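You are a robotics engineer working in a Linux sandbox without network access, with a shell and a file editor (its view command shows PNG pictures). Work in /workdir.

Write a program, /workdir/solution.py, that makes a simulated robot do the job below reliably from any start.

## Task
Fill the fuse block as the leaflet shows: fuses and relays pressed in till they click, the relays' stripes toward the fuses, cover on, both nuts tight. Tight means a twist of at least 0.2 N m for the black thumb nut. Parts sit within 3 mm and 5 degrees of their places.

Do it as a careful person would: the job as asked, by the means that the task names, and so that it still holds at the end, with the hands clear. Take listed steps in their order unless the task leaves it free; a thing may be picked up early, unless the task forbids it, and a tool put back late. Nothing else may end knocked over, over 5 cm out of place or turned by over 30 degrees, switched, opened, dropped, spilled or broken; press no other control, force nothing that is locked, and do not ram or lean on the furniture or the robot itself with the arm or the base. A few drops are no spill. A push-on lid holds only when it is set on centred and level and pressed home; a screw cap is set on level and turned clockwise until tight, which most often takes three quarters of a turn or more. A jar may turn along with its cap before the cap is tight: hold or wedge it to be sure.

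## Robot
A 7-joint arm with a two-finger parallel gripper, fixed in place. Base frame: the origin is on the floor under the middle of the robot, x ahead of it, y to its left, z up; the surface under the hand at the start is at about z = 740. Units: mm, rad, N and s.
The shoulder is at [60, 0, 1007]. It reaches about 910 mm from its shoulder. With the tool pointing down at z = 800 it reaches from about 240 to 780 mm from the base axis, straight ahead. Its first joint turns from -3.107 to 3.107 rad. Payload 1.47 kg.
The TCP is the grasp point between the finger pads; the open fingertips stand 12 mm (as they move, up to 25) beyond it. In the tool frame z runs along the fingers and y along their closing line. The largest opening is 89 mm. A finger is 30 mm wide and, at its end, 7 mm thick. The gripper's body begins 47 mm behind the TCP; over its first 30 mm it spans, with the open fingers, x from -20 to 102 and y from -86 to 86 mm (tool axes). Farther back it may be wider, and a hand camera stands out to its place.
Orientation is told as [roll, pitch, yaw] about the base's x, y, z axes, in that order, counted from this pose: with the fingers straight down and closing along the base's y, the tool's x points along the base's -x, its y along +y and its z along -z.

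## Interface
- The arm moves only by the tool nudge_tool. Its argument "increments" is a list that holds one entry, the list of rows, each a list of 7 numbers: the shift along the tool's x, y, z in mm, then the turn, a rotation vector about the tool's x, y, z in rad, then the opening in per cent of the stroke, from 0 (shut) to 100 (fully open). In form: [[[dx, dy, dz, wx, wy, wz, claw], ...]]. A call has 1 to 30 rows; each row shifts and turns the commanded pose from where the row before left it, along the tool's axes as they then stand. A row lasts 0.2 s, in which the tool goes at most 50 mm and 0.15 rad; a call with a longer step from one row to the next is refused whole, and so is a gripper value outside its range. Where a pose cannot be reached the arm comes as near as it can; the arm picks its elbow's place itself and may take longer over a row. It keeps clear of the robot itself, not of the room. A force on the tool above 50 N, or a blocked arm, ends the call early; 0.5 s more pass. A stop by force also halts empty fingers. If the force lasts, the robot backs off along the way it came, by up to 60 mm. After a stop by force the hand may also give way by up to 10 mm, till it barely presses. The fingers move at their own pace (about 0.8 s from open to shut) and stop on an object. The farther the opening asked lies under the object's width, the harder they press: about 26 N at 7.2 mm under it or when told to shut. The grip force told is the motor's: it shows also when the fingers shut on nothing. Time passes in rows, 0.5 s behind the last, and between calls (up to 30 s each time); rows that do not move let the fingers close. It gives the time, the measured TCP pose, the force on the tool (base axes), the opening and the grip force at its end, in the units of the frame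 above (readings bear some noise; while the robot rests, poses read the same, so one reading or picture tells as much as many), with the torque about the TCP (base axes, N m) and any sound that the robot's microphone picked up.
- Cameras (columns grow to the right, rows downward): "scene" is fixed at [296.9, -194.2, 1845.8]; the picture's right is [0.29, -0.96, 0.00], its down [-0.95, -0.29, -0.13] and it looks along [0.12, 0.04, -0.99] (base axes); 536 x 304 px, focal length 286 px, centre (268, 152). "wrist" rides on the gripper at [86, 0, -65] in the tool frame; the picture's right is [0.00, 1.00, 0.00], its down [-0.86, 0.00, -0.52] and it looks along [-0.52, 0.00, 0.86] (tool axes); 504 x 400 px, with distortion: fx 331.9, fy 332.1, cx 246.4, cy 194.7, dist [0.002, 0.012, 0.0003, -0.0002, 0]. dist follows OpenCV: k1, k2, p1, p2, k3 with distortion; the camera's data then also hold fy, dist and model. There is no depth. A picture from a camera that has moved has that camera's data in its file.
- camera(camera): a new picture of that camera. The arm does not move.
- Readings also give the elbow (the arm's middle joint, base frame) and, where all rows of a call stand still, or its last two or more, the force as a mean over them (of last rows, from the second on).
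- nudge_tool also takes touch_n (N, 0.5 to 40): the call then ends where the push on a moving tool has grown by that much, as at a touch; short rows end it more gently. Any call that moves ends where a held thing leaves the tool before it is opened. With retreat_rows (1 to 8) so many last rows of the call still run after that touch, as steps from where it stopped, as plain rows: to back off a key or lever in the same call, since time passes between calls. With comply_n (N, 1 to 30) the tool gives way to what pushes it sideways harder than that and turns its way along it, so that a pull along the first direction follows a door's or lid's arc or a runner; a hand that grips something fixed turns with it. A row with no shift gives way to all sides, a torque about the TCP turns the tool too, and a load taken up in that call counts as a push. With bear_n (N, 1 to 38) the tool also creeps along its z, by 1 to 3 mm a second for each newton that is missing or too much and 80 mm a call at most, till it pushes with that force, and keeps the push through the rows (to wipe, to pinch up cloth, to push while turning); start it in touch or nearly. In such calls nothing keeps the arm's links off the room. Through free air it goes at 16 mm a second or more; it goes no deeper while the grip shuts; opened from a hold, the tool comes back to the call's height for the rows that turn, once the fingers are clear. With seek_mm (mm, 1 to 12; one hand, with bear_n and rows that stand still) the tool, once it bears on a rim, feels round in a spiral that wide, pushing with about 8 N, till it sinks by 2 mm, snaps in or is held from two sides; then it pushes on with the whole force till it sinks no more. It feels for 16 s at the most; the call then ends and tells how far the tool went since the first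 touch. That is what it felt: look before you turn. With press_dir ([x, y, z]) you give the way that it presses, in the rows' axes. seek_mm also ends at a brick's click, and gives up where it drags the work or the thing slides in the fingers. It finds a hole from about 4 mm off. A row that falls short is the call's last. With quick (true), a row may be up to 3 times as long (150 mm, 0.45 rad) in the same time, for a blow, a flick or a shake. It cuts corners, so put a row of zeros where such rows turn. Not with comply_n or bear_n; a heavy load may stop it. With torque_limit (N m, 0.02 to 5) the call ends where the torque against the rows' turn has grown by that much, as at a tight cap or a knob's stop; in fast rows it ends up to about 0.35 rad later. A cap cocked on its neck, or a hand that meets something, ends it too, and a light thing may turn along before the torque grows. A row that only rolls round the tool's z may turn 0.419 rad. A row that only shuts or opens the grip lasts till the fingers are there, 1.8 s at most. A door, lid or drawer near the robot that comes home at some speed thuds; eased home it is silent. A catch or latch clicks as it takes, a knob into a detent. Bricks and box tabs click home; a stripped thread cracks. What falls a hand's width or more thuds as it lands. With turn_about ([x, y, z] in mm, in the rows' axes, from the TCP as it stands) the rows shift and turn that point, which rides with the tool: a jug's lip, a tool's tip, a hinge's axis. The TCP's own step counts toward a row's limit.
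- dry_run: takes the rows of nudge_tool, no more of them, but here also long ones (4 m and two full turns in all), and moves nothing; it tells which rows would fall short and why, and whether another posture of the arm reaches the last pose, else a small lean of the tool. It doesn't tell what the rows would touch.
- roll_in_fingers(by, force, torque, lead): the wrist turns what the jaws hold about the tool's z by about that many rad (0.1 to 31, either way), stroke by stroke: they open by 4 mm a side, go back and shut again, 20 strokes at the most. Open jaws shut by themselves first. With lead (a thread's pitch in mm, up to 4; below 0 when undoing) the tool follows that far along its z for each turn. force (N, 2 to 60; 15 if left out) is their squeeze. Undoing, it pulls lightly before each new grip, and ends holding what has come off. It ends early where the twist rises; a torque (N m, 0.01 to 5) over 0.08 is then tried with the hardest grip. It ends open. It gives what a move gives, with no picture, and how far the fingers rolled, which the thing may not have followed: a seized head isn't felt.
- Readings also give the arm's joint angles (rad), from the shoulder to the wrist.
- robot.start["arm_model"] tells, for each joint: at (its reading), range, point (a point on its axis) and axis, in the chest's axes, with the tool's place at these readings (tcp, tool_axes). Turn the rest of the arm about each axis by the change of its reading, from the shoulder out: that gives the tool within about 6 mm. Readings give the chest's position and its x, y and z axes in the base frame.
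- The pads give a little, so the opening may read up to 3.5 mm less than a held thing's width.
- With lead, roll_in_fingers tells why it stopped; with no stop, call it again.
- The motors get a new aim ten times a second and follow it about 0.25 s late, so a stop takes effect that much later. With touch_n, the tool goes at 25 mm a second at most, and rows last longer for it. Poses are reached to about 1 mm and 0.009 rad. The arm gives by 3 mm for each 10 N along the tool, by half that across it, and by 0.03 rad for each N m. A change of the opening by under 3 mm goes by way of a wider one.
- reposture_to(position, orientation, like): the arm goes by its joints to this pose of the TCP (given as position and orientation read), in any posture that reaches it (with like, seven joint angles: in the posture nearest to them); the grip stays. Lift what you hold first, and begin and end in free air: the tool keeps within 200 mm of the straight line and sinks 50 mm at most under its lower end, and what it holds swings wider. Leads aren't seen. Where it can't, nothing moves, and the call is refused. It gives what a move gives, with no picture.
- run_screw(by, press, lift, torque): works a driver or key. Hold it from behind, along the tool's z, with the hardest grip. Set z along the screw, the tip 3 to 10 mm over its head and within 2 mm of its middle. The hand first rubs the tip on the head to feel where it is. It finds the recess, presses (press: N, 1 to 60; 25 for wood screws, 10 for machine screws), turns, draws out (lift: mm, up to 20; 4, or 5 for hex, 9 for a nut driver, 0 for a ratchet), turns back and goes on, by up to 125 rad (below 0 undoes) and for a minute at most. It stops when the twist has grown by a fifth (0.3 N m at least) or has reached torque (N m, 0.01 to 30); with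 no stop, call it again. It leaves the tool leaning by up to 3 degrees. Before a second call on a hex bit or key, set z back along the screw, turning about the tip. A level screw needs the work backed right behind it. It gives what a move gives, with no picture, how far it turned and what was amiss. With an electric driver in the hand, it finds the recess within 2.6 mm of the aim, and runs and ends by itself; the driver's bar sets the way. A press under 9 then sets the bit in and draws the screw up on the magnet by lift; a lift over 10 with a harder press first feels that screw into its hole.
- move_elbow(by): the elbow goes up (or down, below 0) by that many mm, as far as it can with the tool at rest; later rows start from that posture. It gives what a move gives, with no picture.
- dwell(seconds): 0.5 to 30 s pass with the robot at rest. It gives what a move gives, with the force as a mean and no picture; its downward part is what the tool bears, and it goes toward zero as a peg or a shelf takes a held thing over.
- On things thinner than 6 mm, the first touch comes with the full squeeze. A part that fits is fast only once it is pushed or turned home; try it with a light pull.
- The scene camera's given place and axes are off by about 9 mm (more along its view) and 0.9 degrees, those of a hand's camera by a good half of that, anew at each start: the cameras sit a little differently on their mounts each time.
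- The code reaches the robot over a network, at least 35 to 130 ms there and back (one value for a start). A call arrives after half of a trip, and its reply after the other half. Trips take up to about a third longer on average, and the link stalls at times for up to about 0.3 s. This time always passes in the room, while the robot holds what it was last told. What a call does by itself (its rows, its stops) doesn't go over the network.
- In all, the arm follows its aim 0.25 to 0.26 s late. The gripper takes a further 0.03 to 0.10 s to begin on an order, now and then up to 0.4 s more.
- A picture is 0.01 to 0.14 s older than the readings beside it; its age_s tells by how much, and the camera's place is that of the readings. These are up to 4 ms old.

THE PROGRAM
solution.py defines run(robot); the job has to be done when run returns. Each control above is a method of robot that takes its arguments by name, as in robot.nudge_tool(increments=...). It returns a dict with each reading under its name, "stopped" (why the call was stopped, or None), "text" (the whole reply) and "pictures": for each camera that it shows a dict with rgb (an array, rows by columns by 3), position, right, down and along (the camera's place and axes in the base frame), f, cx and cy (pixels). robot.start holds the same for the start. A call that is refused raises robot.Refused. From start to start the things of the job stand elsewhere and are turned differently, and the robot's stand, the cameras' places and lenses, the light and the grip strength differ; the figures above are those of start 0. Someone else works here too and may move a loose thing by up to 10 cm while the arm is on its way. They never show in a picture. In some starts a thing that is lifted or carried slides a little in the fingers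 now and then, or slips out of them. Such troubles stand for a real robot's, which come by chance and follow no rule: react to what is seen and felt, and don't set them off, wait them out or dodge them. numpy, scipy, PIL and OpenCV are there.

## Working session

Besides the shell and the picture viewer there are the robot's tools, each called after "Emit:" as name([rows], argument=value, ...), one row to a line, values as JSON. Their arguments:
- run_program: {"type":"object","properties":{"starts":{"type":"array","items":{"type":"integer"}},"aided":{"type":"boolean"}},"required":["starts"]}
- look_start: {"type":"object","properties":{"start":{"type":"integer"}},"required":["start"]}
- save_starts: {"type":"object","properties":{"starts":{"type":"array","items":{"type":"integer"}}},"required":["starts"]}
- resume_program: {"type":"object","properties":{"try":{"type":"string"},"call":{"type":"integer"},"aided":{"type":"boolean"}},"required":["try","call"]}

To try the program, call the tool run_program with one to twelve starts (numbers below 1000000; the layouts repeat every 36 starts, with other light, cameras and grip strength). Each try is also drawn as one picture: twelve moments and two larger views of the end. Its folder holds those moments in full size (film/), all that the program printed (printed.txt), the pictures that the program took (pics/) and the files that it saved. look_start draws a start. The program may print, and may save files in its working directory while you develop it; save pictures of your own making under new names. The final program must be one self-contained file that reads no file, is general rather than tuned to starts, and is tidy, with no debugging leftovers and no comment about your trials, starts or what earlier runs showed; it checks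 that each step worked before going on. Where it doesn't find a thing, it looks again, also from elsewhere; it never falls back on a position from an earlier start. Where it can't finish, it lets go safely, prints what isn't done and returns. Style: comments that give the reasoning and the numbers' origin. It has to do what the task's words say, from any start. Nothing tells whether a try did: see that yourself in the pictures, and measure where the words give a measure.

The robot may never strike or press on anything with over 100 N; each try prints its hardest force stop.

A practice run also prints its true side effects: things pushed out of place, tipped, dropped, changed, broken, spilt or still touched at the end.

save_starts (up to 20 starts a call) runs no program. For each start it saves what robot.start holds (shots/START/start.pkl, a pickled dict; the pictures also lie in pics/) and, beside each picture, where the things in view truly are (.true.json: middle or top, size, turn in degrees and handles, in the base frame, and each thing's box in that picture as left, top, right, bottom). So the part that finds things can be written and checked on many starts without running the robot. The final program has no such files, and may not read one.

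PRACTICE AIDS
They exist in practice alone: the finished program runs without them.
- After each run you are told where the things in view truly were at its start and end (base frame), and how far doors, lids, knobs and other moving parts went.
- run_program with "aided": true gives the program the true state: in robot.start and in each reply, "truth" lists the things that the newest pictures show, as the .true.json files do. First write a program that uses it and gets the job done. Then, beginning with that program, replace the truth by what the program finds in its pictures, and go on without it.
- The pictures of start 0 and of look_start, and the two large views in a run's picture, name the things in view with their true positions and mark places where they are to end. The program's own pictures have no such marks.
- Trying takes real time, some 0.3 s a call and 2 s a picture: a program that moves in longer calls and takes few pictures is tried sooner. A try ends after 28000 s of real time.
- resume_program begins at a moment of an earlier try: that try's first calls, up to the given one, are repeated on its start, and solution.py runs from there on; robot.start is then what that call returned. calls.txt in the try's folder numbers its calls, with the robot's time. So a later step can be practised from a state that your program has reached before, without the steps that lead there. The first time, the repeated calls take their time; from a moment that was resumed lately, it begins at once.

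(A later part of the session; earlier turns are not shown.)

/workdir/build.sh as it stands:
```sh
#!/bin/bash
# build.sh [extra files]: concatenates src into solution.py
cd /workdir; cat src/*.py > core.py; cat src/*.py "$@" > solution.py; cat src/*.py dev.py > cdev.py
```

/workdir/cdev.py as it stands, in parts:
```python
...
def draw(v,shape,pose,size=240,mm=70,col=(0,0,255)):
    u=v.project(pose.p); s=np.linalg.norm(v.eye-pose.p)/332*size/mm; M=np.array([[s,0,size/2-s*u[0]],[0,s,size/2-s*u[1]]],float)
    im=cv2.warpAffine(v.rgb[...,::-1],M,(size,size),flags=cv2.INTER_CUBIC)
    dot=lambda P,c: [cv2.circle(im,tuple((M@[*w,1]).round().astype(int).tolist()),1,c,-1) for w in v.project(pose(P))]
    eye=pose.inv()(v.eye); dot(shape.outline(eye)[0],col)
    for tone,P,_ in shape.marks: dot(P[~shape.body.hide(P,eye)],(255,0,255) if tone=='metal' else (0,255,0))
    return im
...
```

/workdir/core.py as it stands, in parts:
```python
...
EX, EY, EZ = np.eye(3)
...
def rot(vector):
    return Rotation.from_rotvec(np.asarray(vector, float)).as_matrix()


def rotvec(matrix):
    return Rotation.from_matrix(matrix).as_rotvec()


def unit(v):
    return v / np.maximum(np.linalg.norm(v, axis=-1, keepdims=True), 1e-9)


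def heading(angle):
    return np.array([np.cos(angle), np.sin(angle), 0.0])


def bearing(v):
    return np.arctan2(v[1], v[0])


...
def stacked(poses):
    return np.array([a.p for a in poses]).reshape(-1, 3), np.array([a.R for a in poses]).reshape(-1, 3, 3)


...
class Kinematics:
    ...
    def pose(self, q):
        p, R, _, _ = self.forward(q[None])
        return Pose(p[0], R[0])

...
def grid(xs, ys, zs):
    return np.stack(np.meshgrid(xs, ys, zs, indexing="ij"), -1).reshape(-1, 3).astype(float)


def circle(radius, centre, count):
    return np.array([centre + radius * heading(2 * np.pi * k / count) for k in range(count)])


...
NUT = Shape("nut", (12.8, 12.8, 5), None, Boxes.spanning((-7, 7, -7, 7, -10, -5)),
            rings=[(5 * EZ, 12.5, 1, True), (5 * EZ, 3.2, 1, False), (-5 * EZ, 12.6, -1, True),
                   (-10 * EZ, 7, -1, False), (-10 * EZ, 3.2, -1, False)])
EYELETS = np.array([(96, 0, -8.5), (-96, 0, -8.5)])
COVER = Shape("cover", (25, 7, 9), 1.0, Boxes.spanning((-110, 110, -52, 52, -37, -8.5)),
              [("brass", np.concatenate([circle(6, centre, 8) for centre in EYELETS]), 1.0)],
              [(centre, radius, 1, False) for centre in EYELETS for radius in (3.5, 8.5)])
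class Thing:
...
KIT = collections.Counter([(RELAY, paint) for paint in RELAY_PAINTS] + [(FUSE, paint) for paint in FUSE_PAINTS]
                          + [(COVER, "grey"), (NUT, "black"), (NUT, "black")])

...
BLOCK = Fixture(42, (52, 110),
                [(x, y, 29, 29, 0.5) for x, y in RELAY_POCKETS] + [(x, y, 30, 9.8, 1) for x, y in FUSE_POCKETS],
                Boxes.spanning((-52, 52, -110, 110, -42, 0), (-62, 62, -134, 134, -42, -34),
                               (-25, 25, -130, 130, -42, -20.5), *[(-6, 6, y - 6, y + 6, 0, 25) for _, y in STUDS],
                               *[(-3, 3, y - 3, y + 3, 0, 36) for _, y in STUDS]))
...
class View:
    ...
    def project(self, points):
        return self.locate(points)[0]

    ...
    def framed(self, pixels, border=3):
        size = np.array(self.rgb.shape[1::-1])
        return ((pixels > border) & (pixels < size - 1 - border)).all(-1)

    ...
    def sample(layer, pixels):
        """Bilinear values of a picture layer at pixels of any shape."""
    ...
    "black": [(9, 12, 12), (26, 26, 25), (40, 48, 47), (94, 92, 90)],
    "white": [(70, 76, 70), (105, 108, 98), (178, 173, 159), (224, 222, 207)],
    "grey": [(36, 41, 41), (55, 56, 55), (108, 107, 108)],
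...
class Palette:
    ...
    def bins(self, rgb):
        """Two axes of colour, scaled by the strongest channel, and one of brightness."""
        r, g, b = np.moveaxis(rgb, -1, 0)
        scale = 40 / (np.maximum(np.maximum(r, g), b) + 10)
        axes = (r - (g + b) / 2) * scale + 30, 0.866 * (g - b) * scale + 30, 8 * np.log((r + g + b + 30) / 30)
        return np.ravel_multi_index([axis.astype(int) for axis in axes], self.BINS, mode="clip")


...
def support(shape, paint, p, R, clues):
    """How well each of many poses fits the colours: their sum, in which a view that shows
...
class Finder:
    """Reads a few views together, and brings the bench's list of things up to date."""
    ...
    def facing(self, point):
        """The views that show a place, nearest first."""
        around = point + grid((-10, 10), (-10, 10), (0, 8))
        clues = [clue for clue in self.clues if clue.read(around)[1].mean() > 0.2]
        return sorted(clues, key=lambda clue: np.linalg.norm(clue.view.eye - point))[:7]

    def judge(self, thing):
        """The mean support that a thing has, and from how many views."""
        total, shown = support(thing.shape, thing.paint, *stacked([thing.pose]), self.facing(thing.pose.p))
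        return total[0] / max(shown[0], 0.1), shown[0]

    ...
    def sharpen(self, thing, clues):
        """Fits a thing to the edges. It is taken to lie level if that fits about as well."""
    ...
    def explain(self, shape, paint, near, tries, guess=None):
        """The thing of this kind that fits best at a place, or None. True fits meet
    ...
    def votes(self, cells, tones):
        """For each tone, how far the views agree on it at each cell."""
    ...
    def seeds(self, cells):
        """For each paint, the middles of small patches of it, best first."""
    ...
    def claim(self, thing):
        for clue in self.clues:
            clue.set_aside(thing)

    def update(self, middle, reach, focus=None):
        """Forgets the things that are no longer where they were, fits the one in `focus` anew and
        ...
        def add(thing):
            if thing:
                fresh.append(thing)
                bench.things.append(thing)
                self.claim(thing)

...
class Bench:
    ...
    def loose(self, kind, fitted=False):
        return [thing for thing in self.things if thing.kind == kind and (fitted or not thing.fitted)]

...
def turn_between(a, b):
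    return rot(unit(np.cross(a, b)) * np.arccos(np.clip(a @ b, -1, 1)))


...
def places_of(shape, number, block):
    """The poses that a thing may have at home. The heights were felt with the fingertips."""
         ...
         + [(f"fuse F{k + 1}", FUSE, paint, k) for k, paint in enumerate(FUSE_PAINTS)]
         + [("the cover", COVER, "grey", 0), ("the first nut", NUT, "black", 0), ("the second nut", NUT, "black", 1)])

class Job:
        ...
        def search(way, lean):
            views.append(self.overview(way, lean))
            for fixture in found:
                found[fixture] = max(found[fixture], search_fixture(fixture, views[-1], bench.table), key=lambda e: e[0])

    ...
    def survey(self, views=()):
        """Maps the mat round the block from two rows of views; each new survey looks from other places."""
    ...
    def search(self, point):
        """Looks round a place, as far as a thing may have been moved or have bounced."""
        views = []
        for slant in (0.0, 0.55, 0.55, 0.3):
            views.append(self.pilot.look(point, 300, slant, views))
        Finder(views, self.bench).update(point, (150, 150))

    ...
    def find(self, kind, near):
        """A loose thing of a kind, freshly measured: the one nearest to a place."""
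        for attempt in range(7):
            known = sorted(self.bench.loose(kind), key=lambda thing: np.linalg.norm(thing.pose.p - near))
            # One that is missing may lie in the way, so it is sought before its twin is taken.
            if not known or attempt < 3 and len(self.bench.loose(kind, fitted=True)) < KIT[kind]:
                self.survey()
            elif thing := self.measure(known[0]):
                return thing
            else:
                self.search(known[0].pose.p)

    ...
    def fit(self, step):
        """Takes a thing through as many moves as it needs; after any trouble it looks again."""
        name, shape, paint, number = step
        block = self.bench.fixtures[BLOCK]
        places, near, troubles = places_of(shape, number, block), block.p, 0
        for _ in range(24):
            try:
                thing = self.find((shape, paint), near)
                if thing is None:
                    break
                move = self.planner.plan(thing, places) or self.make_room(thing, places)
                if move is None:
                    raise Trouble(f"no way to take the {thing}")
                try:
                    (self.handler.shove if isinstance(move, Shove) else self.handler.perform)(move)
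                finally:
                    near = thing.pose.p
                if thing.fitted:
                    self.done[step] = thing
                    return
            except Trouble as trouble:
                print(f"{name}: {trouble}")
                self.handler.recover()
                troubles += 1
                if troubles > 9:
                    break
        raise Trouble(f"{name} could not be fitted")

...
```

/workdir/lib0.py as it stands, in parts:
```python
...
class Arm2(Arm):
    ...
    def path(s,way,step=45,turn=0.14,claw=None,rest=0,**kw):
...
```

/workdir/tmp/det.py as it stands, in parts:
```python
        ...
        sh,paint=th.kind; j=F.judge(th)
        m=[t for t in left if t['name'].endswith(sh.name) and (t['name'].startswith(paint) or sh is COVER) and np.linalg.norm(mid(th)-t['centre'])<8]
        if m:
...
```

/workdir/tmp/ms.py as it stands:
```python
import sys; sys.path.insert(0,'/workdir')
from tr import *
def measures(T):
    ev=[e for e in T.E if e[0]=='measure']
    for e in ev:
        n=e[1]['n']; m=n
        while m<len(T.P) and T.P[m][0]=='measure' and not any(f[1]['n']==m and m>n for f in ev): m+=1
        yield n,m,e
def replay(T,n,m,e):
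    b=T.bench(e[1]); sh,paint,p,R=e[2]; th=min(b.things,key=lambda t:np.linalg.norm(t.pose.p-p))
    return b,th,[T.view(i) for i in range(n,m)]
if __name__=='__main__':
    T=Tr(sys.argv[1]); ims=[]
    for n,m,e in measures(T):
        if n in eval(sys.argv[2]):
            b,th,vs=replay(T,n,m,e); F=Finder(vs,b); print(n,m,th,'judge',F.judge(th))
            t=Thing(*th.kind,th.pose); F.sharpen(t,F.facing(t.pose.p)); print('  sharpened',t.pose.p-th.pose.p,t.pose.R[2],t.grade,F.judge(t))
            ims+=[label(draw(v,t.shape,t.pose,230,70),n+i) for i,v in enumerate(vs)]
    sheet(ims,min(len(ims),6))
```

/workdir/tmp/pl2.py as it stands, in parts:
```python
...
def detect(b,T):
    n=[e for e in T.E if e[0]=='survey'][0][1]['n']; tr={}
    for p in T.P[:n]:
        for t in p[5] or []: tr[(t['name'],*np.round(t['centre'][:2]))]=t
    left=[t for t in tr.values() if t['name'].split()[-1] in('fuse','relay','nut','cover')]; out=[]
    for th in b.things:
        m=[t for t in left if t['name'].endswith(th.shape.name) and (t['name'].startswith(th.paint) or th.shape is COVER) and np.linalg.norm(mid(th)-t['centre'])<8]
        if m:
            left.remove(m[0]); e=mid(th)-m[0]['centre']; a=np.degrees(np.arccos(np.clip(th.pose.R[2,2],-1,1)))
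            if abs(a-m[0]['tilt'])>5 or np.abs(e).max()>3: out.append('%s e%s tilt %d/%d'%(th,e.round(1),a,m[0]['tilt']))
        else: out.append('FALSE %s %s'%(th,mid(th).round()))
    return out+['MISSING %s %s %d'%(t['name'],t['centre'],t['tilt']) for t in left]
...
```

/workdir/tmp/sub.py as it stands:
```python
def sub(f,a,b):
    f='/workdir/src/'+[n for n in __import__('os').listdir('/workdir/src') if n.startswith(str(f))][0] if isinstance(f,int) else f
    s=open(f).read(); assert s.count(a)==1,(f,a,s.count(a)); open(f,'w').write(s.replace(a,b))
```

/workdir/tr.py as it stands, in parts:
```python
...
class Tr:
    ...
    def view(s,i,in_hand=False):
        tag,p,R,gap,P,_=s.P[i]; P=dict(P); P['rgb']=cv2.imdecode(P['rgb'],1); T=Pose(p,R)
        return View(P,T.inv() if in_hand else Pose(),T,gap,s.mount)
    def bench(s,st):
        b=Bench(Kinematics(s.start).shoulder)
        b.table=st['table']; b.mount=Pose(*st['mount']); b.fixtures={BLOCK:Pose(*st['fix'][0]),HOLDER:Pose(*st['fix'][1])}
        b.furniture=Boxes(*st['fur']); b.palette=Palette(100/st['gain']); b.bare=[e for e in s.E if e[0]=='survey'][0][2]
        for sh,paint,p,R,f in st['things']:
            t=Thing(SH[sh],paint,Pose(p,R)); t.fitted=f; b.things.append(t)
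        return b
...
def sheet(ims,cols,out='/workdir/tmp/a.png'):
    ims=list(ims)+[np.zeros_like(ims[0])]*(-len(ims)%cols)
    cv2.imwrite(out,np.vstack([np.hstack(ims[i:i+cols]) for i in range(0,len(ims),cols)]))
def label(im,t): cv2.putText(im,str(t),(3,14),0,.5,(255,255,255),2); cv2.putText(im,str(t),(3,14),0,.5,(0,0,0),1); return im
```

View /workdir/runs/027_start57/film.png

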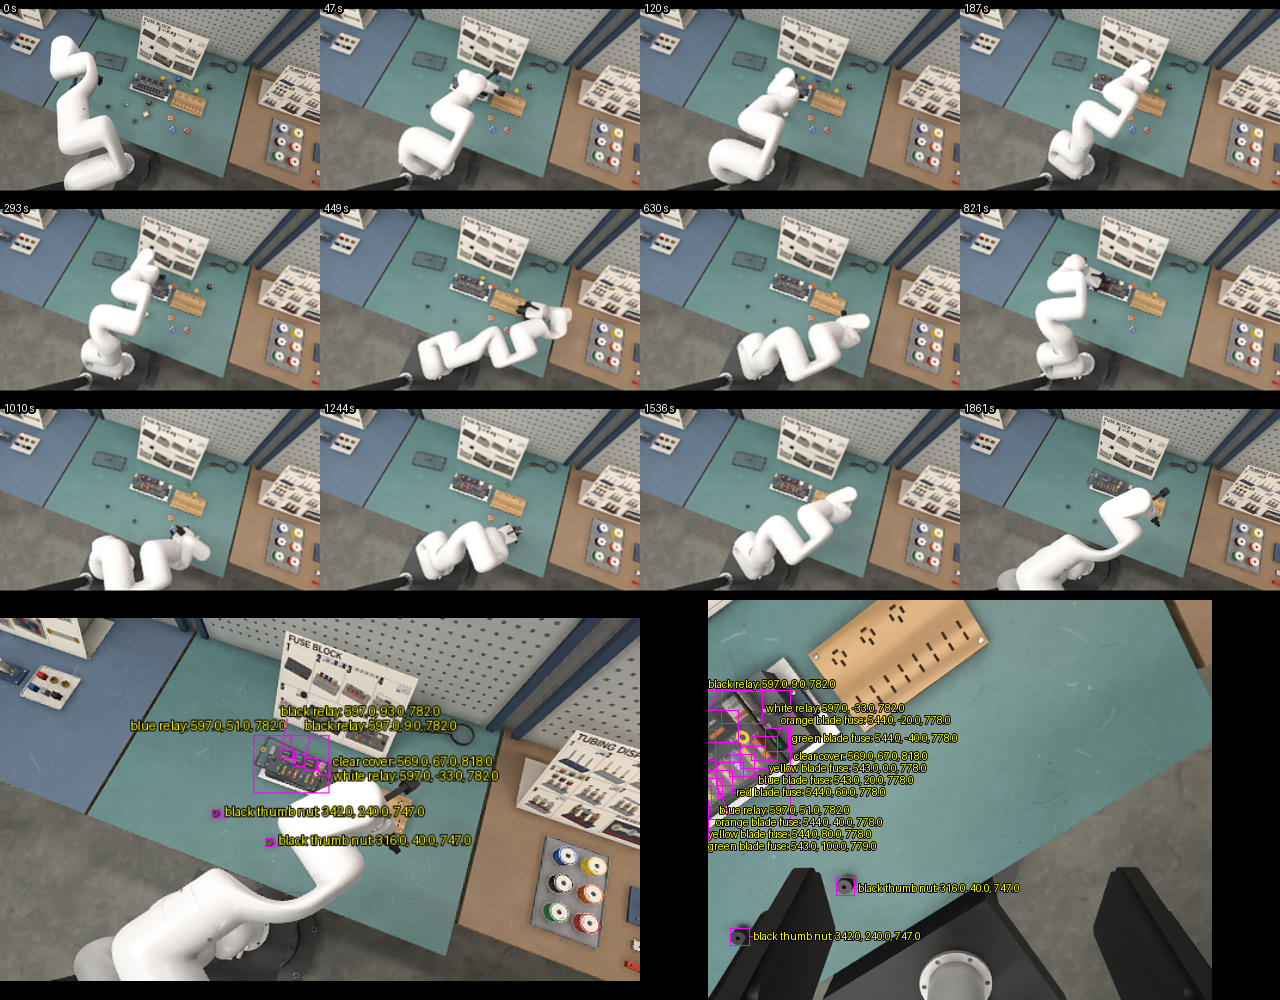

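```bash
cd /workdir && cat > tmp/z.py <<'E'
from ms import *
T=Tr('027_start57')
ims=[label(cv2.cvtColor(T.view(i).rgb,cv2.COLOR_RGB2BGR),i) for i in (180,181,182,183,184,185)]
sheet(ims,3)
print([t for t in T.P[180][5] if 'cover' in t['name']])
E
python tmp/z.py
```

```text
[{'name': 'clear cover', 'centre': [569.0, 67.0, 818.0], 'size': [220.0, 104.0, 46.0], 'yaw': 84.0, 'tilt': 8, 'foot_top_z': [785.0, 851.0]}]
```

View /workdir/tmp/a.png

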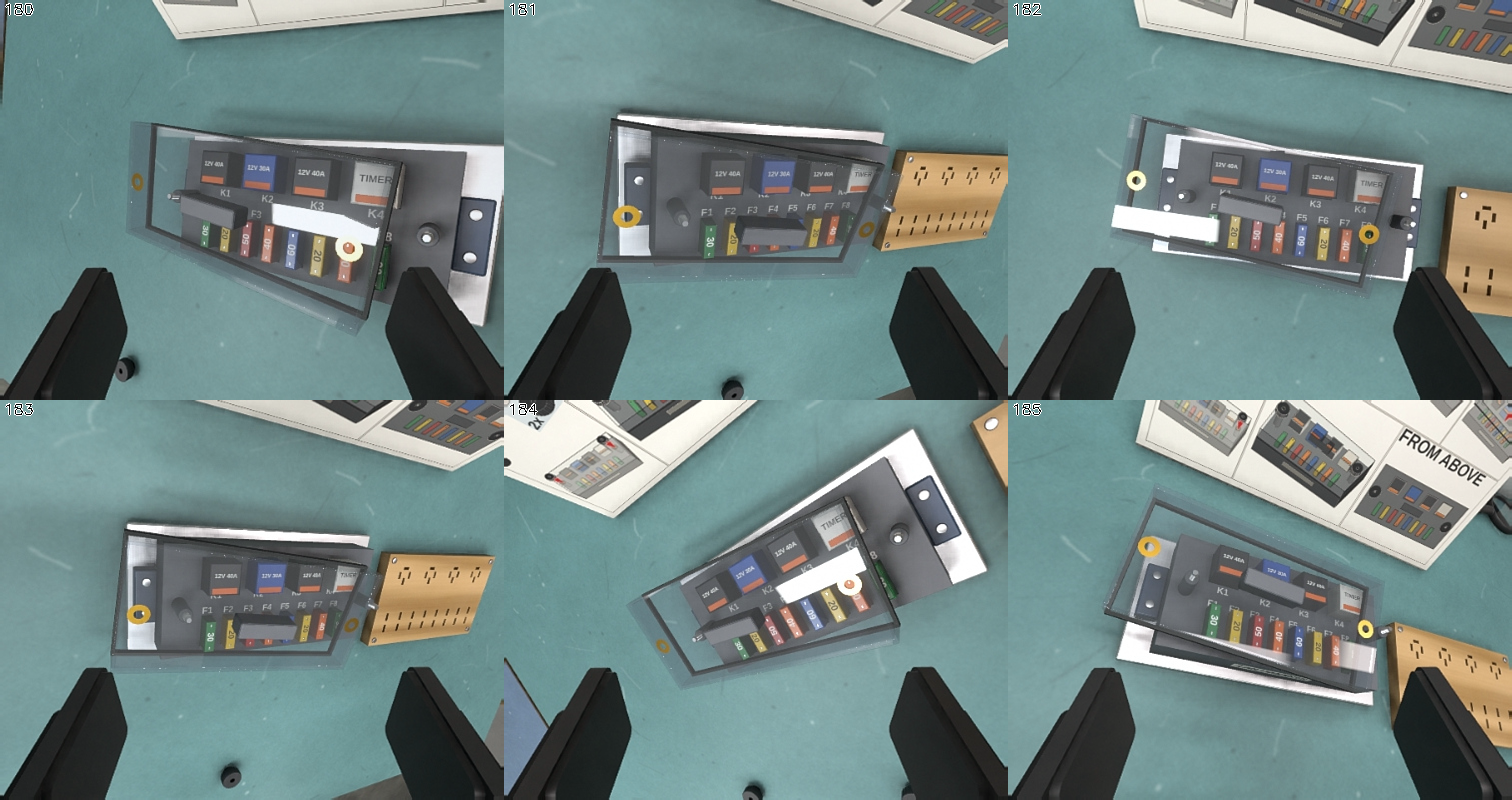

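```bash
cd /workdir && python - <<'E'
import sys; sys.path.insert(0,'tmp')
from sub import sub
sub(70,'''def turn_between(a, b):
    return rot(unit(np.cross(a, b)) * np.arccos(np.clip(a @ b, -1, 1)))


''','')
sub(10,'''class Pose:''','''def turn_between(a, b):
    return rot(unit(np.cross(a, b)) * np.arccos(np.clip(a @ b, -1, 1)))


class Pose:''')
sub(54,'''    def bare(self, middle, reach):''','''    def fallen_cover(self):
        """Over the grey block its handle does not stand out: there the cover is known by its two eyelets."""
        cells = self.bench.cells(self.bench.fixtures[BLOCK].p, (160, 260), np.arange(12, 100, 4), 3)
        brass = gaussian_filter(self.votes(cells, ["brass"])[0], (1.5, 1.5, 0))
        peak = (brass > -0.25) & (brass == maximum_filter(brass, 7))
        found = []
        for a, b in itertools.combinations(cells[peak][np.argsort(-brass[peak])][:12], 2):
            if abs(np.linalg.norm(b - a) - np.ptp(EYELETS[:, 0])) < 5:
                yaw = bearing(b - a)
                for roll in (0, 0.2, -0.2, 0.4, -0.4):
                    R = turn_between(heading(yaw), unit(b - a)) @ rot(yaw * EZ) @ rot(roll * EX)
                    guess = Pose((a + b) / 2 - R @ EYELETS.mean(0), R)
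                    found.append(self.explain(COVER, "grey", guess.p, 0, guess))
        return max(filter(None, found), key=lambda thing: thing.grade, default=None)

    def bare(self, middle, reach):''')
E
./build.sh; cat > tmp/z.py <<'E'
from ms import *
import time
T=Tr('027_start57')
e=[e for e in T.E if e[0]=='measure'][-1]
for idx in ((180,181),(182,183,184,185),range(186,196),range(196,206)):
    b=T.bench(e[1]); b.things=[t for t in b.things if t.shape is not COVER]
    vs=[T.view(i) for i in idx]; F=Finder(vs,b)
    for t in b.things: F.claim(t)
    t0=time.time()
    cells = b.cells(b.fixtures[BLOCK].p, (160, 260), np.arange(12, 100, 4), 3)
    brass = gaussian_filter(F.votes(cells, ["brass"])[0], (1.5, 1.5, 0)); peak = (brass > -0.25) & (brass == maximum_filter(brass, 7))
    o=np.argsort(-brass[peak])[:8]; print(np.c_[cells[peak][o].round(),brass[peak][o].round(2)].tolist())
    c=F.fallen_cover(); print(c and (c.pose((0,0,-14)),c.pose.R[2],c.grade,F.judge(c)),time.time()-t0)
E
python tmp/z.py
```

```text
[[577.0, 162.0, 821.0, -0.0], [554.0, -27.0, 829.0, -0.16], [562.0, 159.0, 785.0, -0.25]]
None 0.2643284797668457
[[577.0, 162.0, 821.0, 0.13], [560.0, -27.0, 833.0, -0.03]]
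(array([569.04,  66.16, 818.41]), array([0.04, 0.15, 0.99]), np.float64(0.8065134099616859), (np.float64(0.7558742998816629), np.float64(3.4375))) 0.7004022598266602
[[557.0, -30.0, 825.0, 0.08], [609.0, -141.0, 761.0, -0.24]]
None 0.5497336387634277
[[580.0, 162.0, 821.0, 0.24], [560.0, -30.0, 829.0, 0.13], [492.0, -142.0, 757.0, -0.17], [487.0, -217.0, 825.0, -0.19], [542.0, -27.0, 801.0, -0.2], [493.0, -232.0, 753.0, -0.23], [493.0, -208.0, 753.0, -0.24], [562.0, 159.0, 793.0, -0.24]]
None 1.2704102993011475
```

```bash
cd /workdir && cat > tmp/z.py <<'E'
from ms import *
import time
T=Tr('027_start57')
e=[e for e in T.E if e[0]=='measure'][-1]
sh0=Finder.sharpen
def sh(s,t,c):
    j=s.judge(t); sh0(s,t,c); print('   ',np.round(j,2),t.pose((0,0,-14)).round(1),t.pose.R[2].round(2),round(t.grade,2),np.round(s.judge(t),2))
Finder.sharpen=sh
for idx in ((180,181),(182,183,184,185),range(186,196),range(196,206),range(206,216),range(216,226)):
    b=T.bench(e[1]); b.things=[t for t in b.things if t.shape is not COVER]
    vs=[T.view(i) for i in idx]; F=Finder(vs,b)
    for t in b.things: F.claim(t)
    c=F.fallen_cover(); print(idx,c and (c.pose((0,0,-14)),c.pose.R[2],c.grade))
E
sed -i 's/peak = (brass > -0.25)/peak = (brass > -0.5)/' src/54_find.py; ./build.sh; python tmp/z.py
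```

```text
    [0.06 1.75] [567.1  66.4 818.3] [0.04 0.   1.  ] 0.63 [0.55 1.88]
(180, 181) None
    [0.4  3.44] [568.7  66.2 818.5] [0.04 0.11 0.99] 0.75 [0.71 3.44]
    [0.43 3.31] [569.   66.2 818.4] [0.04 0.15 0.99] 0.81 [0.76 3.44]
    [0.35 3.5 ] [567.6  67.  819.2] [-0.  0.  1.] 0.49 [0.17 3.62]
    [0.43 3.12] [569.5  66.1 818.8] [0.04 0.21 0.98] 0.73 [0.8  3.38]
    [0.44 3.31] [566.   66.6 820.6] [ 0.05 -0.32  0.95] 0.4 [0.47 3.44]
(182, 183, 184, 185) (array([569.04,  66.16, 818.41]), array([0.04, 0.15, 0.99]), np.float64(0.8065134099616859))
range(186, 196) None
    [0.43 1.25] [564.5  66.6 815.5] [ 0.04 -0.    1.  ] 0.65 [0.43 1.12]
    [0.51 1.25] [566.8  66.  816.1] [0.06 0.14 0.99] 0.89 [0.47 1.19]
    [0.36 1.25] [567.1  65.4 815. ] [ 0.1  -0.25  0.96] 0.43 [0.21 1.31]
    [0.16 1.12] [566.3  66.2 816.5] [0.05 0.11 0.99] 0.79 [0.46 1.19]
    [0.19 1.25] [568.5  66.5 820. ] [-0.06 -0.45  0.89] 0.45 [0.31 1.31]
    [0.65 1.44] [560.5  66.7 807.6] [-0.09  0.11  0.99] 0.63 [0.35 0.94]
    [0.31 1.19] [556.9  67.6 798.4] [ 0.   -0.25  0.97] 0.56 [-0.31  1.62]
    [0.26 1.5 ] [562.   66.9 805.8] [-0.09  0.33  0.94] 0.45 [-0.2   1.06]
    [0.29 1.19] [561.8  67.  806.3] [-0.06 -0.29  0.95] 0.55 [0.26 1.19]
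    [0.21 1.19] [558.6  66.5 799.2] [-0.09  0.16  0.98] 0.41 [-0.56  1.44]
    [0.18 1.12] [556.8  66.4 798.2] [-0.11  0.27  0.96] 0.54 [-0.52  1.56]
    [0.14 1.25] [559.5  63.2 805.6] [-0.2  -0.14  0.97] 0.61 [0.22 1.19]
    [0.1  1.25] [581.6  63.8 794.7] [ 0.08 -0.36  0.93] 0.41 [-0.32  1.  ]
range(196, 206) None
range(206, 216) None
    [0.81 1.06] [572.1  64.3 820.4] [-0.04 -0.35  0.94] 0.65 [0.9  0.81]
range(216, 226) None
```

```bash
cd /workdir && python - <<'E'
import sys; sys.path.insert(0,'tmp')
from sub import sub
sub(54,'''            # One too many:''','''            if kind[0] is COVER and not bench.loose(kind, fitted=True):
                add(self.fallen_cover())
            # One too many:''')
E
./build.sh; cat > tmp/z.py <<'E'
from ms import *
T=Tr('027_start57')
e=[e for e in T.E if e[0]=='survey'][0]; n=e[1]['n']; print(n,[p[0] for p in T.P[:n]].count('survey'))
b=T.bench(e[1]); vs=[T.view(i) for i in range(3,n)]; F=Finder(vs,b); ims=[]
for p in ((316,40),(342,240)):
    t=Thing(NUT,'black',Pose((*p,b.table+10))); cl=F.facing(t.pose.p); print(len(cl),F.judge(t)); F.sharpen(t,cl); print(t.pose.p,t.grade,F.judge(t))
    ims+=[draw(c.view,NUT,t.pose,200,70) for c in cl]
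    print([ (i+3,v.project(t.pose.p).round()) for i,v in enumerate(vs) if v.framed(v.project(t.pose.p))])
sheet(ims,len(ims))
E
python tmp/z.py
```

```text
23 10
6 (np.float64(0.039660987854003904), np.float64(5.46875))
[315.54  37.66 750.6 ] 0.6325757575757576 (np.float64(0.20674873897007534), np.float64(5.46875))
[(3, array([229., 354.])), (7, array([487., 283.])), (10, array([148., 348.])), (14, array([  7., 237.])), (15, array([182., 248.])), (16, array([366., 386.]))]
4 (np.float64(0.15960181131958961), np.float64(4.0))
[341.72 237.69 750.6 ] 0.743455497382199 (np.float64(0.3600971922278404), np.float64(4.0))
[(3, array([ 62., 335.])), (5, array([ 68., 138.])), (10, array([ 39., 363.])), (15, array([60., 89.])), (16, array([222., 246.])), (17, array([321., 378.]))]
```

View /workdir/tmp/a.png

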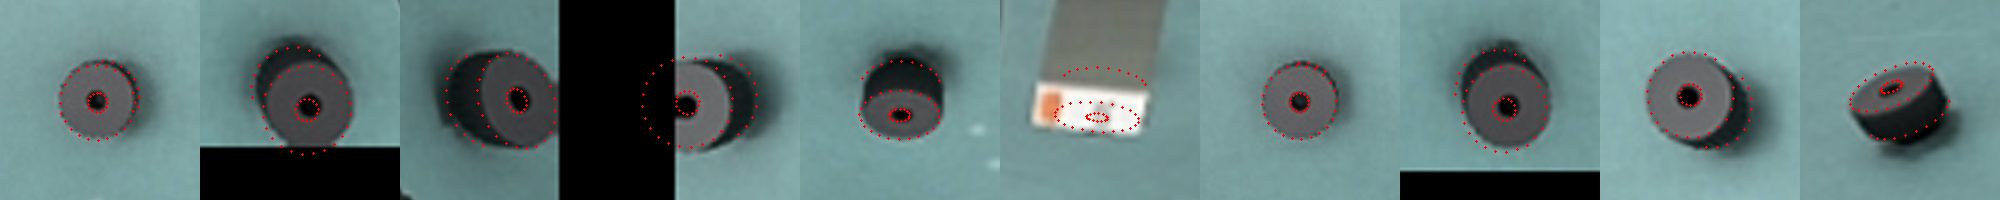

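```bash
cd /workdir && cat > tmp/z.py <<'E'
from ms import *
import glob,os
for r in sorted(glob.glob('/workdir/runs/02[1-7]*')):
    if not os.path.exists(r+'/trace.pkl'): continue
    T=Tr(r.split('/')[-1]); ev=[e for e in T.E if e[0]=='survey']
    if not ev: continue
    e=ev[0]; n=e[1]['n']; b=T.bench(e[1]); vs=[T.view(i) for i in range(3,n)]
    tr={tuple(t['centre']) for p in T.P[:n] for t in p[5] or [] if 'nut' in t['name']}; cols=[]; sup=[]
    F=Finder(vs,b)
    for c in tr:
        c=np.array([c[0],c[1],b.table+10]); pts=circle(8,c+5*EZ,8)
        for v in vs:
            px=v.project(pts)
            if v.framed(px).all() and v.sample(v.clear,px).min()>.9: cols.append(np.median(v.sample(v.image,px),0)*b.palette.gain)
    cols=np.array(cols); o=np.argsort(cols.sum(1))
    print(r[-11:],len(b.loose((NUT,'black'))),[round(F.judge(t)[0],2) for t in b.loose((NUT,'black'))],len(cols),*([cols[o[int(f*(len(o)-1))]].round() for f in (0,.5,.85,1)] if len(cols) else ()),(100/b.palette.gain).round())
E
python tmp/z.py
```

```text
021_start37 2 [np.float64(0.61), np.float64(0.75)] 12 [45. 46. 44.] [64. 62. 60.] [75. 73. 71.] [81. 79. 77.] [111. 113. 119.]
021_start39 2 [np.float64(0.66), np.float64(0.81)] 14 [40. 39. 39.] [62. 60. 59.] [83. 83. 80.] [88. 86. 83.] [119. 116. 116.]
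021_start41 2 [np.float64(0.52), np.float64(0.45)] 8 [42. 43. 42.] [73. 70. 67.] [78. 75. 72.] [84. 83. 81.] [100. 104. 108.]
021_start42 2 [np.float64(0.68), np.float64(0.7)] 5 [77. 73. 71.] [78. 75. 73.] [82. 80. 78.] [87. 84. 82.] [113. 109. 108.]
021_start44 2 [np.float64(0.58), np.float64(0.58)] 9 [50. 50. 50.] [67. 70. 68.] [77. 75. 73.] [86. 84. 82.] [78. 77. 78.]
021_start45 2 [np.float64(0.65), np.float64(0.56)] 6 [47. 46. 47.] [72. 71. 69.] [74. 73. 70.] [78. 77. 74.] [120. 122. 127.]
021_start46 2 [np.float64(0.43), np.float64(0.45)] 8 [63. 62. 59.] [71. 71. 70.] [79. 77. 75.] [96. 91. 88.] [83. 93. 99.]
021_start47 2 [np.float64(0.56), np.float64(0.68)] 13 [45. 45. 44.] [58. 56. 55.] [67. 65. 63.] [86. 84. 81.] [109. 114. 119.]
021_start48 2 [np.float64(0.55), np.float64(0.48)] 9 [48. 48. 47.] [75. 73. 70.] [82. 80. 77.] [99. 97. 93.] [116. 118. 126.]
021_start49 2 [np.float64(0.6), np.float64(0.53)] 7 [55. 59. 58.] [65. 64. 62.] [79. 79. 77.] [90. 90. 86.] [101. 101. 103.]
021_start53 2 [np.float64(0.63), np.float64(0.55)] 7 [53. 53. 52.] [62. 61. 59.] [91. 89. 86.] [95. 92. 90.] [106. 107. 109.]
021_start54 2 [np.float64(0.63), np.float64(0.7)] 7 [33. 34. 34.] [59. 59. 57.] [73. 72. 69.] [80. 78. 76.] [100. 101. 111.]
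022_start39 2 [np.float64(0.61), np.float64(0.8)] 14 [40. 40. 39.] [62. 60. 59.] [82. 82. 79.] [87. 85. 83.] [119. 115. 116.]
023_start16 2 [np.float64(0.69), np.float64(0.66)] 9 [40. 40. 39.] [65. 62. 60.] [75. 73. 71.] [81. 78. 75.] [ 97. 103. 109.]
023_start48 2 [np.float64(0.48), np.float64(0.44)] 9 [45. 45. 44.] [73. 77. 74.] [84. 83. 79.] [110. 106. 101.] [117. 119. 126.]
024_start14 2 [np.float64(0.67), np.float64(0.69)] 8 [49. 50. 50.] [65. 65. 65.] [70. 70. 69.] [85. 85. 82.] [144. 151. 154.]
024_start37 2 [np.float64(0.62), np.float64(0.76)] 12 [48. 46. 45.] [64. 62. 61.] [73. 71. 69.] [80. 78. 75.] [113. 115. 121.]
025_start14 2 [np.float64(0.7), np.float64(0.66)] 8 [51. 51. 50.] [58. 57. 56.] [68. 66. 64.] [84. 82. 80.] [142. 148. 153.]
025_start37 2 [np.float64(0.64), np.float64(0.75)] 12 [46. 46. 45.] [64. 62. 61.] [75. 73. 70.] [82. 81. 77.] [111. 113. 118.]
026_start55 2 [np.float64(0.51), np.float64(0.51)] 10 [55. 55. 54.] [73. 72. 69.] [92. 89. 86.] [98. 95. 93.] [107. 114. 124.]
026_start56 2 [np.float64(0.64), np.float64(0.75)] 11 [47. 46. 46.] [74. 72. 71.] [77. 76. 74.] [90. 88. 86.] [145. 150. 153.]
027_start57 0 [] 9 [52. 54. 52.] [73. 76. 73.] [82. 81. 78.] [195. 190. 175.] [119. 121. 126.]
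```

```bash
cd /workdir && cat > tmp/z.py <<'E'
from ms import *
T=Tr('027_start57')
e=[e for e in T.E if e[0]=='survey'][0]; n=e[1]['n']
b=T.bench(e[1]); vs=[T.view(i) for i in range(3,n)]; F=Finder(vs,b); ims=[]
for t in b.things: F.claim(t)
B=b.fixtures[BLOCK]; s=F.seeds(b.cells(B((-60,-50,0)),(290,580),(5,14,25,37,50,64,78)))['black']; print(len(s),s[:12].round())
for p in ((316,40),(342,240)):
    t=Thing(NUT,'black',Pose((p[0]+.5,p[1],b.table+10))); cl=F.facing(t.pose.p); print(len(cl),F.judge(t)); F.sharpen(t,cl); print(t.pose.p,t.grade,F.judge(t))
    print([np.round(support(NUT,'black',*stacked([t.pose]),[c]),2).ravel() for c in cl])
    print(F.votes(t.pose.p+grid((-3,3),(-3,3),[0]),['black']))
print(b.mount.p,rotvec(b.mount.R),b.table)
print([ (t.paint,t.shape.name,t.pose.p.round(1)) for t in b.things if t.pose.p[0]<420])
E
python tmp/z.py
```

```text
11 [[ 320.   41.  755.]
 [ 342.  237.  755.]
 [ 221. -140.  805.]
 [ 533.  -81.  766.]
 [ 609.  -81.  766.]
 [ 221. -116.  805.]
 [ 220.  -24.  791.]
 [ 585.  -81.  778.]
 [ 220.   -4.  791.]
 [ 565.  -81.  778.]
 [ 332.  -11.  819.]]
5 (np.float64(0.24123244484265646), np.float64(4.5))
[315.67  37.75 750.6 ] 0.6435185185185185 (np.float64(0.4866516959499305), np.float64(4.4375))
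[array([0.69, 1.  ]), array([0.49, 0.88]), array([0.58, 0.97]), array([0.16, 0.59]), array([0.25, 1.  ])]
[[0.71 0.55 0.69 0.7 ]]
4 (np.float64(0.11691342433914542), np.float64(4.0))
[341.68 237.71 750.6 ] 0.734375 (np.float64(0.35930515825748444), np.float64(4.0))
[array([0.67, 1.  ]), array([0.26, 1.  ]), array([0.28, 1.  ]), array([0.24, 1.  ])]
[[0.75 0.49 0.74 0.67]]
[-4.31  1.14  0.82] [ 0.01  0.01 -0.  ] 740.5966761915904
[('white', 'relay', array([378.5, -14.6, 767.2])), ('green', 'fuse', array([393.5, 146. , 745. ])), ('red', 'fuse', array([ 375.4, -293.6,  745. ])), ('orange', 'fuse', array([ 416.6, -173.2,  745. ])), ('blue', 'fuse', array([ 346.8, -209.5,  745. ]))]
```

```bash
cd /workdir && grep -n '"black"' src/*.py | cut -c1-140; python - <<'E'
import sys; sys.path.insert(0,'tmp')
from sub import sub
sub(52,'''    "white": [''','''    "matt black": [(9, 12, 12), (26, 28, 27), (52, 52, 51), (74, 72, 70), (100, 98, 95)],
    "white": [''')
sub(30,'(NUT, "black"), (NUT, "black")','(NUT, "matt black"), (NUT, "matt black")')
sub(80,'''         + [("the cover", COVER, "grey", 0), ("the first nut", NUT, "black", 0), ("the second nut", NUT, "black", 1)])''',
'''         + [("the cover", COVER, "grey", 0)]
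         + [(f"the {which} nut", NUT, "matt black", k) for k, which in enumerate(("first", "second"))])''')
sub(80,'''                self.survey()
            elif''','''                # What has fallen onto the block shows only from close by.
                self.search(self.bench.fixtures[BLOCK].p) if attempt % 3 == 1 else self.survey()
            elif''')
sub(80,'''        places, near, troubles = places_of(shape, number, block), block.p, 0
        for _ in range(24):
            try:
                thing = self.find((shape, paint), near)
                if thing is None:
                    break
''','''        places, thing, troubles = places_of(shape, number, block), None, 0
        for _ in range(24):
            try:
                thing = self.find((shape, paint), thing.pose.p if thing else block.p)
                if thing is None:
                    break
''')
sub(80,'''                try:
                    (self.handler.shove if isinstance(move, Shove) else self.handler.perform)(move)
                finally:
                    near = thing.pose.p
''','''                (self.handler.shove if isinstance(move, Shove) else self.handler.perform)(move)
''')
E
sed -i "s/t=Thing(SH\[sh\],paint,/t=Thing(SH[sh],'matt black' if sh=='nut' else paint,/" tr.py
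sed -i "s/t\['name'\].startswith(paint)/t['name'].startswith(paint.split()[-1])/" tmp/det.py; sed -i "s/startswith(th.paint)/startswith(th.paint.split()[-1])/" tmp/pl2.py
./build.sh; cat > tmp/det2.py <<'E'
# re-runs the first survey's detection of traced runs
from pl2 import *
import time
for run in sys.argv[1:]:
    T=Tr(run.split('/')[-1]); e=[e for e in T.E if e[0]=='survey'][0]; n=e[1]['n']; b=T.bench(e[1]); b.things=[]
    vs=[T.view(i) for i in range(n) if T.P[i][0]=='survey' or i>=[p[0] for p in T.P].index('survey')-10]; t0=time.time()
    F=Finder(vs,b); B=b.fixtures[BLOCK]; F.update(B((-60,-50,0)),(290,580)); F=Finder(vs,b)
    weak=['%s %.2f %.2f'%(t,t.grade,F.judge(t)[0]) for t in b.things if t.grade+.5*F.judge(t)[0]<1.05]
    print(run[-7:],len(b.things),detect(b,T),weak,round(time.time()-t0),flush=True)
E
(python tmp/det2.py runs/021_start4* > tmp/o1 2>&1 &  python tmp/det2.py runs/021_start3* runs/021_start5* runs/026* runs/027* runs/025_start14 > tmp/o2 2>&1; wait); cat tmp/o1 tmp/o2
```

```text
src/30_shapes.py:119:RELAY_PAINTS = ("black", "blue", "black", "white")
src/30_shapes.py:122:                          + [(COVER, "grey"), (NUT, "black"), (NUT, "black")])
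src/52_paint.py:10:    "black": [(9, 12, 12), (26, 26, 25), (40, 48, 47), (94, 92, 90)],
src/52_paint.py:20:PAINTS = ("green", "yellow", "red", "orange", "blue", "black", "white")
src/80_job.py:6:         + [("the cover", COVER, "grey", 0), ("the first nut", NUT, "black", 0), ("the second nut", NUT, "black", 1)])
start41 13 ['MISSING black thumb nut [431.0, -131.0, 747.0] 0', 'MISSING black thumb nut [457.0, 49.0, 747.0] 0'] [] 23
start42 14 ['MISSING black thumb nut [420.0, 152.0, 747.0] 0'] [] 23
start44 13 ['MISSING black thumb nut [397.0, -1.0, 747.0] 0', 'MISSING black thumb nut [525.0, 118.0, 747.0] 0'] [] 15
start45 13 ['MISSING black thumb nut [463.0, -125.0, 747.0] 0', 'MISSING black thumb nut [605.0, 292.0, 747.0] 0'] [] 17
start46 13 ['MISSING black thumb nut [414.0, 226.0, 747.0] 0', 'MISSING black thumb nut [351.0, 413.0, 747.0] 0'] [] 19
start47 13 ['MISSING black thumb nut [756.0, 28.0, 747.0] 0', 'MISSING black thumb nut [610.0, 186.0, 747.0] 0'] [] 20
start48 13 ['MISSING black thumb nut [428.0, 66.0, 747.0] 0', 'MISSING black thumb nut [369.0, 4.0, 747.0] 0'] [] 22
start49 13 ['MISSING black thumb nut [386.0, 183.0, 747.0] 0', 'MISSING black thumb nut [349.0, 296.0, 747.0] 0'] [] 18
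start37 14 ['MISSING black thumb nut [514.0, -55.0, 747.0] 0'] [] 16
start39 14 ['MISSING black thumb nut [442.0, 136.0, 747.0] 0'] ['matt black nut 0.86 0.30'] 21
start53 13 ['MISSING black thumb nut [555.0, 403.0, 747.0] 0', 'MISSING black thumb nut [406.0, 400.0, 747.0] 0'] [] 16
start54 13 ['MISSING black thumb nut [429.0, 370.0, 747.0] 0', 'MISSING black thumb nut [382.0, 98.0, 747.0] 0'] [] 21
start55 13 ['MISSING black thumb nut [600.0, 483.0, 747.0] 0', 'MISSING black thumb nut [482.0, 453.0, 747.0] 0'] [] 22
start56 13 ['MISSING black thumb nut [666.0, 305.0, 747.0] 0', 'MISSING black thumb nut [464.0, 348.0, 747.0] 0'] [] 28
start57 13 ['blue fuse e[ 0.7 -3.   1. ] tilt 90/90', 'MISSING black thumb nut [316.0, 40.0, 747.0] 0', 'MISSING black thumb nut [342.0, 240.0, 747.0] 0'] ['grey cover 0.67 0.68'] 20
start14 13 ['orange fuse e[ 0.1  0.5 -0.2] tilt 90/98', 'MISSING black thumb nut [335.0, -185.0, 747.0] 0', 'MISSING black thumb nut [380.0, -187.0, 747.0] 0'] [] 21
```

```bash
cd /workdir && cat > tmp/z.py <<'E'
from ms import *
import glob,os,pickle
S=[]
for r in sorted(glob.glob('/workdir/runs/02[1-7]*')):
    if not os.path.exists(r+'/trace.pkl'): continue
    T=Tr(r.split('/')[-1]); ev=[e for e in T.E if e[0]=='survey']
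    if not ev: continue
    e=ev[-1]; n=ev[0][1]['n']; b=T.bench(e[1]); vs=[T.view(i) for i in range(3,n)]
    for t in b.loose((NUT,'matt black')):
        for v in vs:
            px=v.project(t.pose(NUT.core))
            if v.framed(px).all() and v.sample(v.clear,px).min()>.9: S.append(v.sample(cv2.GaussianBlur(v.image,(0,0),.6),px)*b.palette.gain)
S=np.concatenate(S); pickle.dump(S,open('/workdir/tmp/nutcol.pkl','wb'))
o=np.argsort(S.sum(1)); print(len(S),[np.median(S[c],0).round().tolist() for c in np.array_split(o,12)])
P=b.palette; bins=P.bins(S)
for name in ('black','matt black'): print(name,P.odds[name][bins].mean(),[round(float(P.odds[name][bins[c]].mean()),2) for c in np.array_split(o,12)])
E
python tmp/z.py
```

```text
6368 [[17.0, 23.0, 22.0], [28.0, 35.0, 34.0], [36.0, 41.0, 40.0], [42.0, 47.0, 46.0], [48.0, 52.0, 51.0], [53.0, 57.0, 55.0], [58.0, 61.0, 59.0], [62.0, 66.0, 64.0], [68.0, 71.0, 69.0], [73.0, 76.0, 73.0], [77.0, 81.0, 79.0], [88.0, 92.0, 89.0]]
black 0.6268227 [0.46, 0.65, 0.64, 0.65, 0.7, 0.72, 0.77, 0.7, 0.74, 0.7, 0.62, 0.17]
matt black 0.06786979 [-0.27, -0.24, -0.06, 0.01, 0.15, 0.12, 0.27, 0.16, 0.31, 0.34, 0.15, -0.12]
```

```bash
cd /workdir && python - <<'E'
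import sys; sys.path.insert(0,'tmp')
from sub import sub
sub(52,'''    "matt black": [(9, 12, 12), (26, 28, 27), (52, 52, 51), (74, 72, 70), (100, 98, 95)],
''','')
sub(30,'(NUT, "matt black"), (NUT, "matt black")','(NUT, "black"), (NUT, "black")')
sub(80,'"matt black"','"black"')
E
sed -i "s/'matt black' if sh=='nut' else paint/paint/" tr.py; ./build.sh; cat > tmp/z.py <<'E'
from ms import *
import glob,os
# error of survey positions against truth, as an affine field
for r in sorted(glob.glob('/workdir/runs/02[1-7]*')):
    if not os.path.exists(r+'/trace.pkl'): continue
    T=Tr(r.split('/')[-1]); ev=[e for e in T.E if e[0]=='survey']
    if not ev or T.k<36: continue
    e=ev[0]; n=e[1]['n']; b=T.bench(e[1]); tr=np.array(list({tuple(t['centre']) for p in T.P[:n] for t in p[5] or []})); A=[];E=[]
    if not len(tr): continue
    for t in b.things:
        c=t.shape.corners; m=t.pose((c.min(0)+c.max(0))/2); d=m-tr[np.linalg.norm(tr-m,axis=1).argmin()]
        if abs(d).max()<5: A.append([1,(m[0]-b.fixtures[BLOCK].p[0])/300,(m[1]-b.fixtures[BLOCK].p[1])/300]); E.append(d)
    X=np.linalg.lstsq(np.array(A),np.array(E),rcond=None)[0]
    print(r[-11:],X[:,:2].round(1).tolist(),np.std(np.array(A)@X-E,0).round(2),'grade',np.median([t.grade for t in b.things]), b.mount.p.round(1),np.degrees(rotvec(b.mount.R)).round(2))
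E
python tmp/z.py
```

```text
021_start37 [[-0.4, -0.6], [-0.6, -0.3], [-0.2, -0.2]] [0.35 0.32 0.21] grade 0.0 [1.9 0.6 8.7] [ 0.36 -0.01 -0.56]
021_start39 [[1.1, -0.5], [-0.3, -0.2], [0.2, -0.0]] [0.34 0.2  0.16] grade 0.0 [-8.3 -2.7  1.6] [-0.    0.48  0.  ]
021_start41 [[0.4, -1.2], [0.1, -0.2], [0.3, -0.1]] [0.25 0.32 0.16] grade 0.0 [-2.  -4.  -8.1] [-0.16 -0.47 -0.32]
021_start42 [[1.1, 0.6], [0.1, 0.3], [0.2, -0.0]] [0.36 0.27 0.1 ] grade 0.0 [-5.1  0.2  3.2] [-0.09  0.35  0.32]
021_start44 [[-0.3, -0.5], [-0.0, 0.2], [-0.1, -0.2]] [0.31 0.36 0.15] grade 0.0 [2.9 1.3 9.8] [ 0.43 -0.41 -0.57]
021_start45 [[-0.3, -0.1], [-0.1, 0.2], [0.1, 0.1]] [0.33 0.24 0.16] grade 0.0 [-3.4  1.2 -4.7] [ 0.07 -0.05  0.18]
021_start46 [[-0.8, 0.6], [-0.3, -0.0], [-0.1, -0.2]] [0.35 0.32 0.1 ] grade 0.0 [ 3.5 -2.4 -5.6] [ 0.88 -0.37  0.23]
021_start47 [[-1.3, -0.1], [0.5, 0.1], [0.0, -0.2]] [0.35 0.29 0.16] grade 0.0 [-2.1  1.2 -2.2] [-0.07 -0.1  -0.15]
021_start48 [[-0.2, -1.6], [-0.2, -0.1], [-0.2, 0.1]] [0.36 0.23 0.1 ] grade 0.0 [-0.2  0.4  5.2] [-0.02  0.22  0.28]
021_start49 [[-0.4, -1.0], [0.3, -0.1], [-0.1, -0.0]] [0.17 0.34 0.25] grade 0.0 [ 1.1 -1.8  3.4] [-0.2  -0.22  0.33]
021_start53 [[-1.0, 0.4], [0.0, -0.4], [-0.1, 0.1]] [0.3  0.28 0.09] grade 0.0 [ 2.5  0.6 -7.2] [ 0.42 -0.14 -0.2 ]
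021_start54 [[-0.8, -0.8], [-0.2, -0.0], [-0.4, -0.1]] [0.32 0.27 0.1 ] grade 0.0 [-3.8  2.4  2.1] [ 0.27 -0.61 -0.47]
022_start39 [[1.2, -0.6], [-0.2, -0.3], [0.2, 0.0]] [0.34 0.19 0.13] grade 0.0 [-8.2 -2.8  1.5] [-0.02  0.49  0.02]
023_start48 [[-0.1, -1.5], [-0.2, 0.1], [-0.2, 0.1]] [0.39 0.22 0.09] grade 0.0 [-0.   0.5  5.2] [-0.01  0.19  0.24]
024_start37 [[-0.4, -0.5], [-0.4, 0.1], [-0.2, -0.2]] [0.38 0.33 0.17] grade 0.0 [2.  0.6 8.8] [ 0.37 -0.02 -0.63]
025_start37 [[-0.5, -0.5], [-0.5, -0.2], [-0.2, -0.2]] [0.34 0.33 0.17] grade 0.0 [1.7 0.7 8.6] [ 0.37  0.02 -0.59]
026_start55 [[-1.2, -0.2], [0.4, -0.1], [-0.1, -0.1]] [0.25 0.34 0.13] grade 0.0 [ -4.9   1.4 -16.1] [0.14 0.47 0.22]
026_start56 [[0.9, 0.3], [0.3, 0.2], [0.0, 0.1]] [0.25 0.35 0.1 ] grade 0.0 [-1.5  5.2 -8.7] [ 0.28 -0.36 -0.18]
027_start57 [[-0.3, -1.3], [-0.1, 1.8], [-0.4, -0.3]] [0.46 0.46 0.26] grade 0.0 [-4.3  1.1  0.8] [ 0.45  0.36 -0.23]
```

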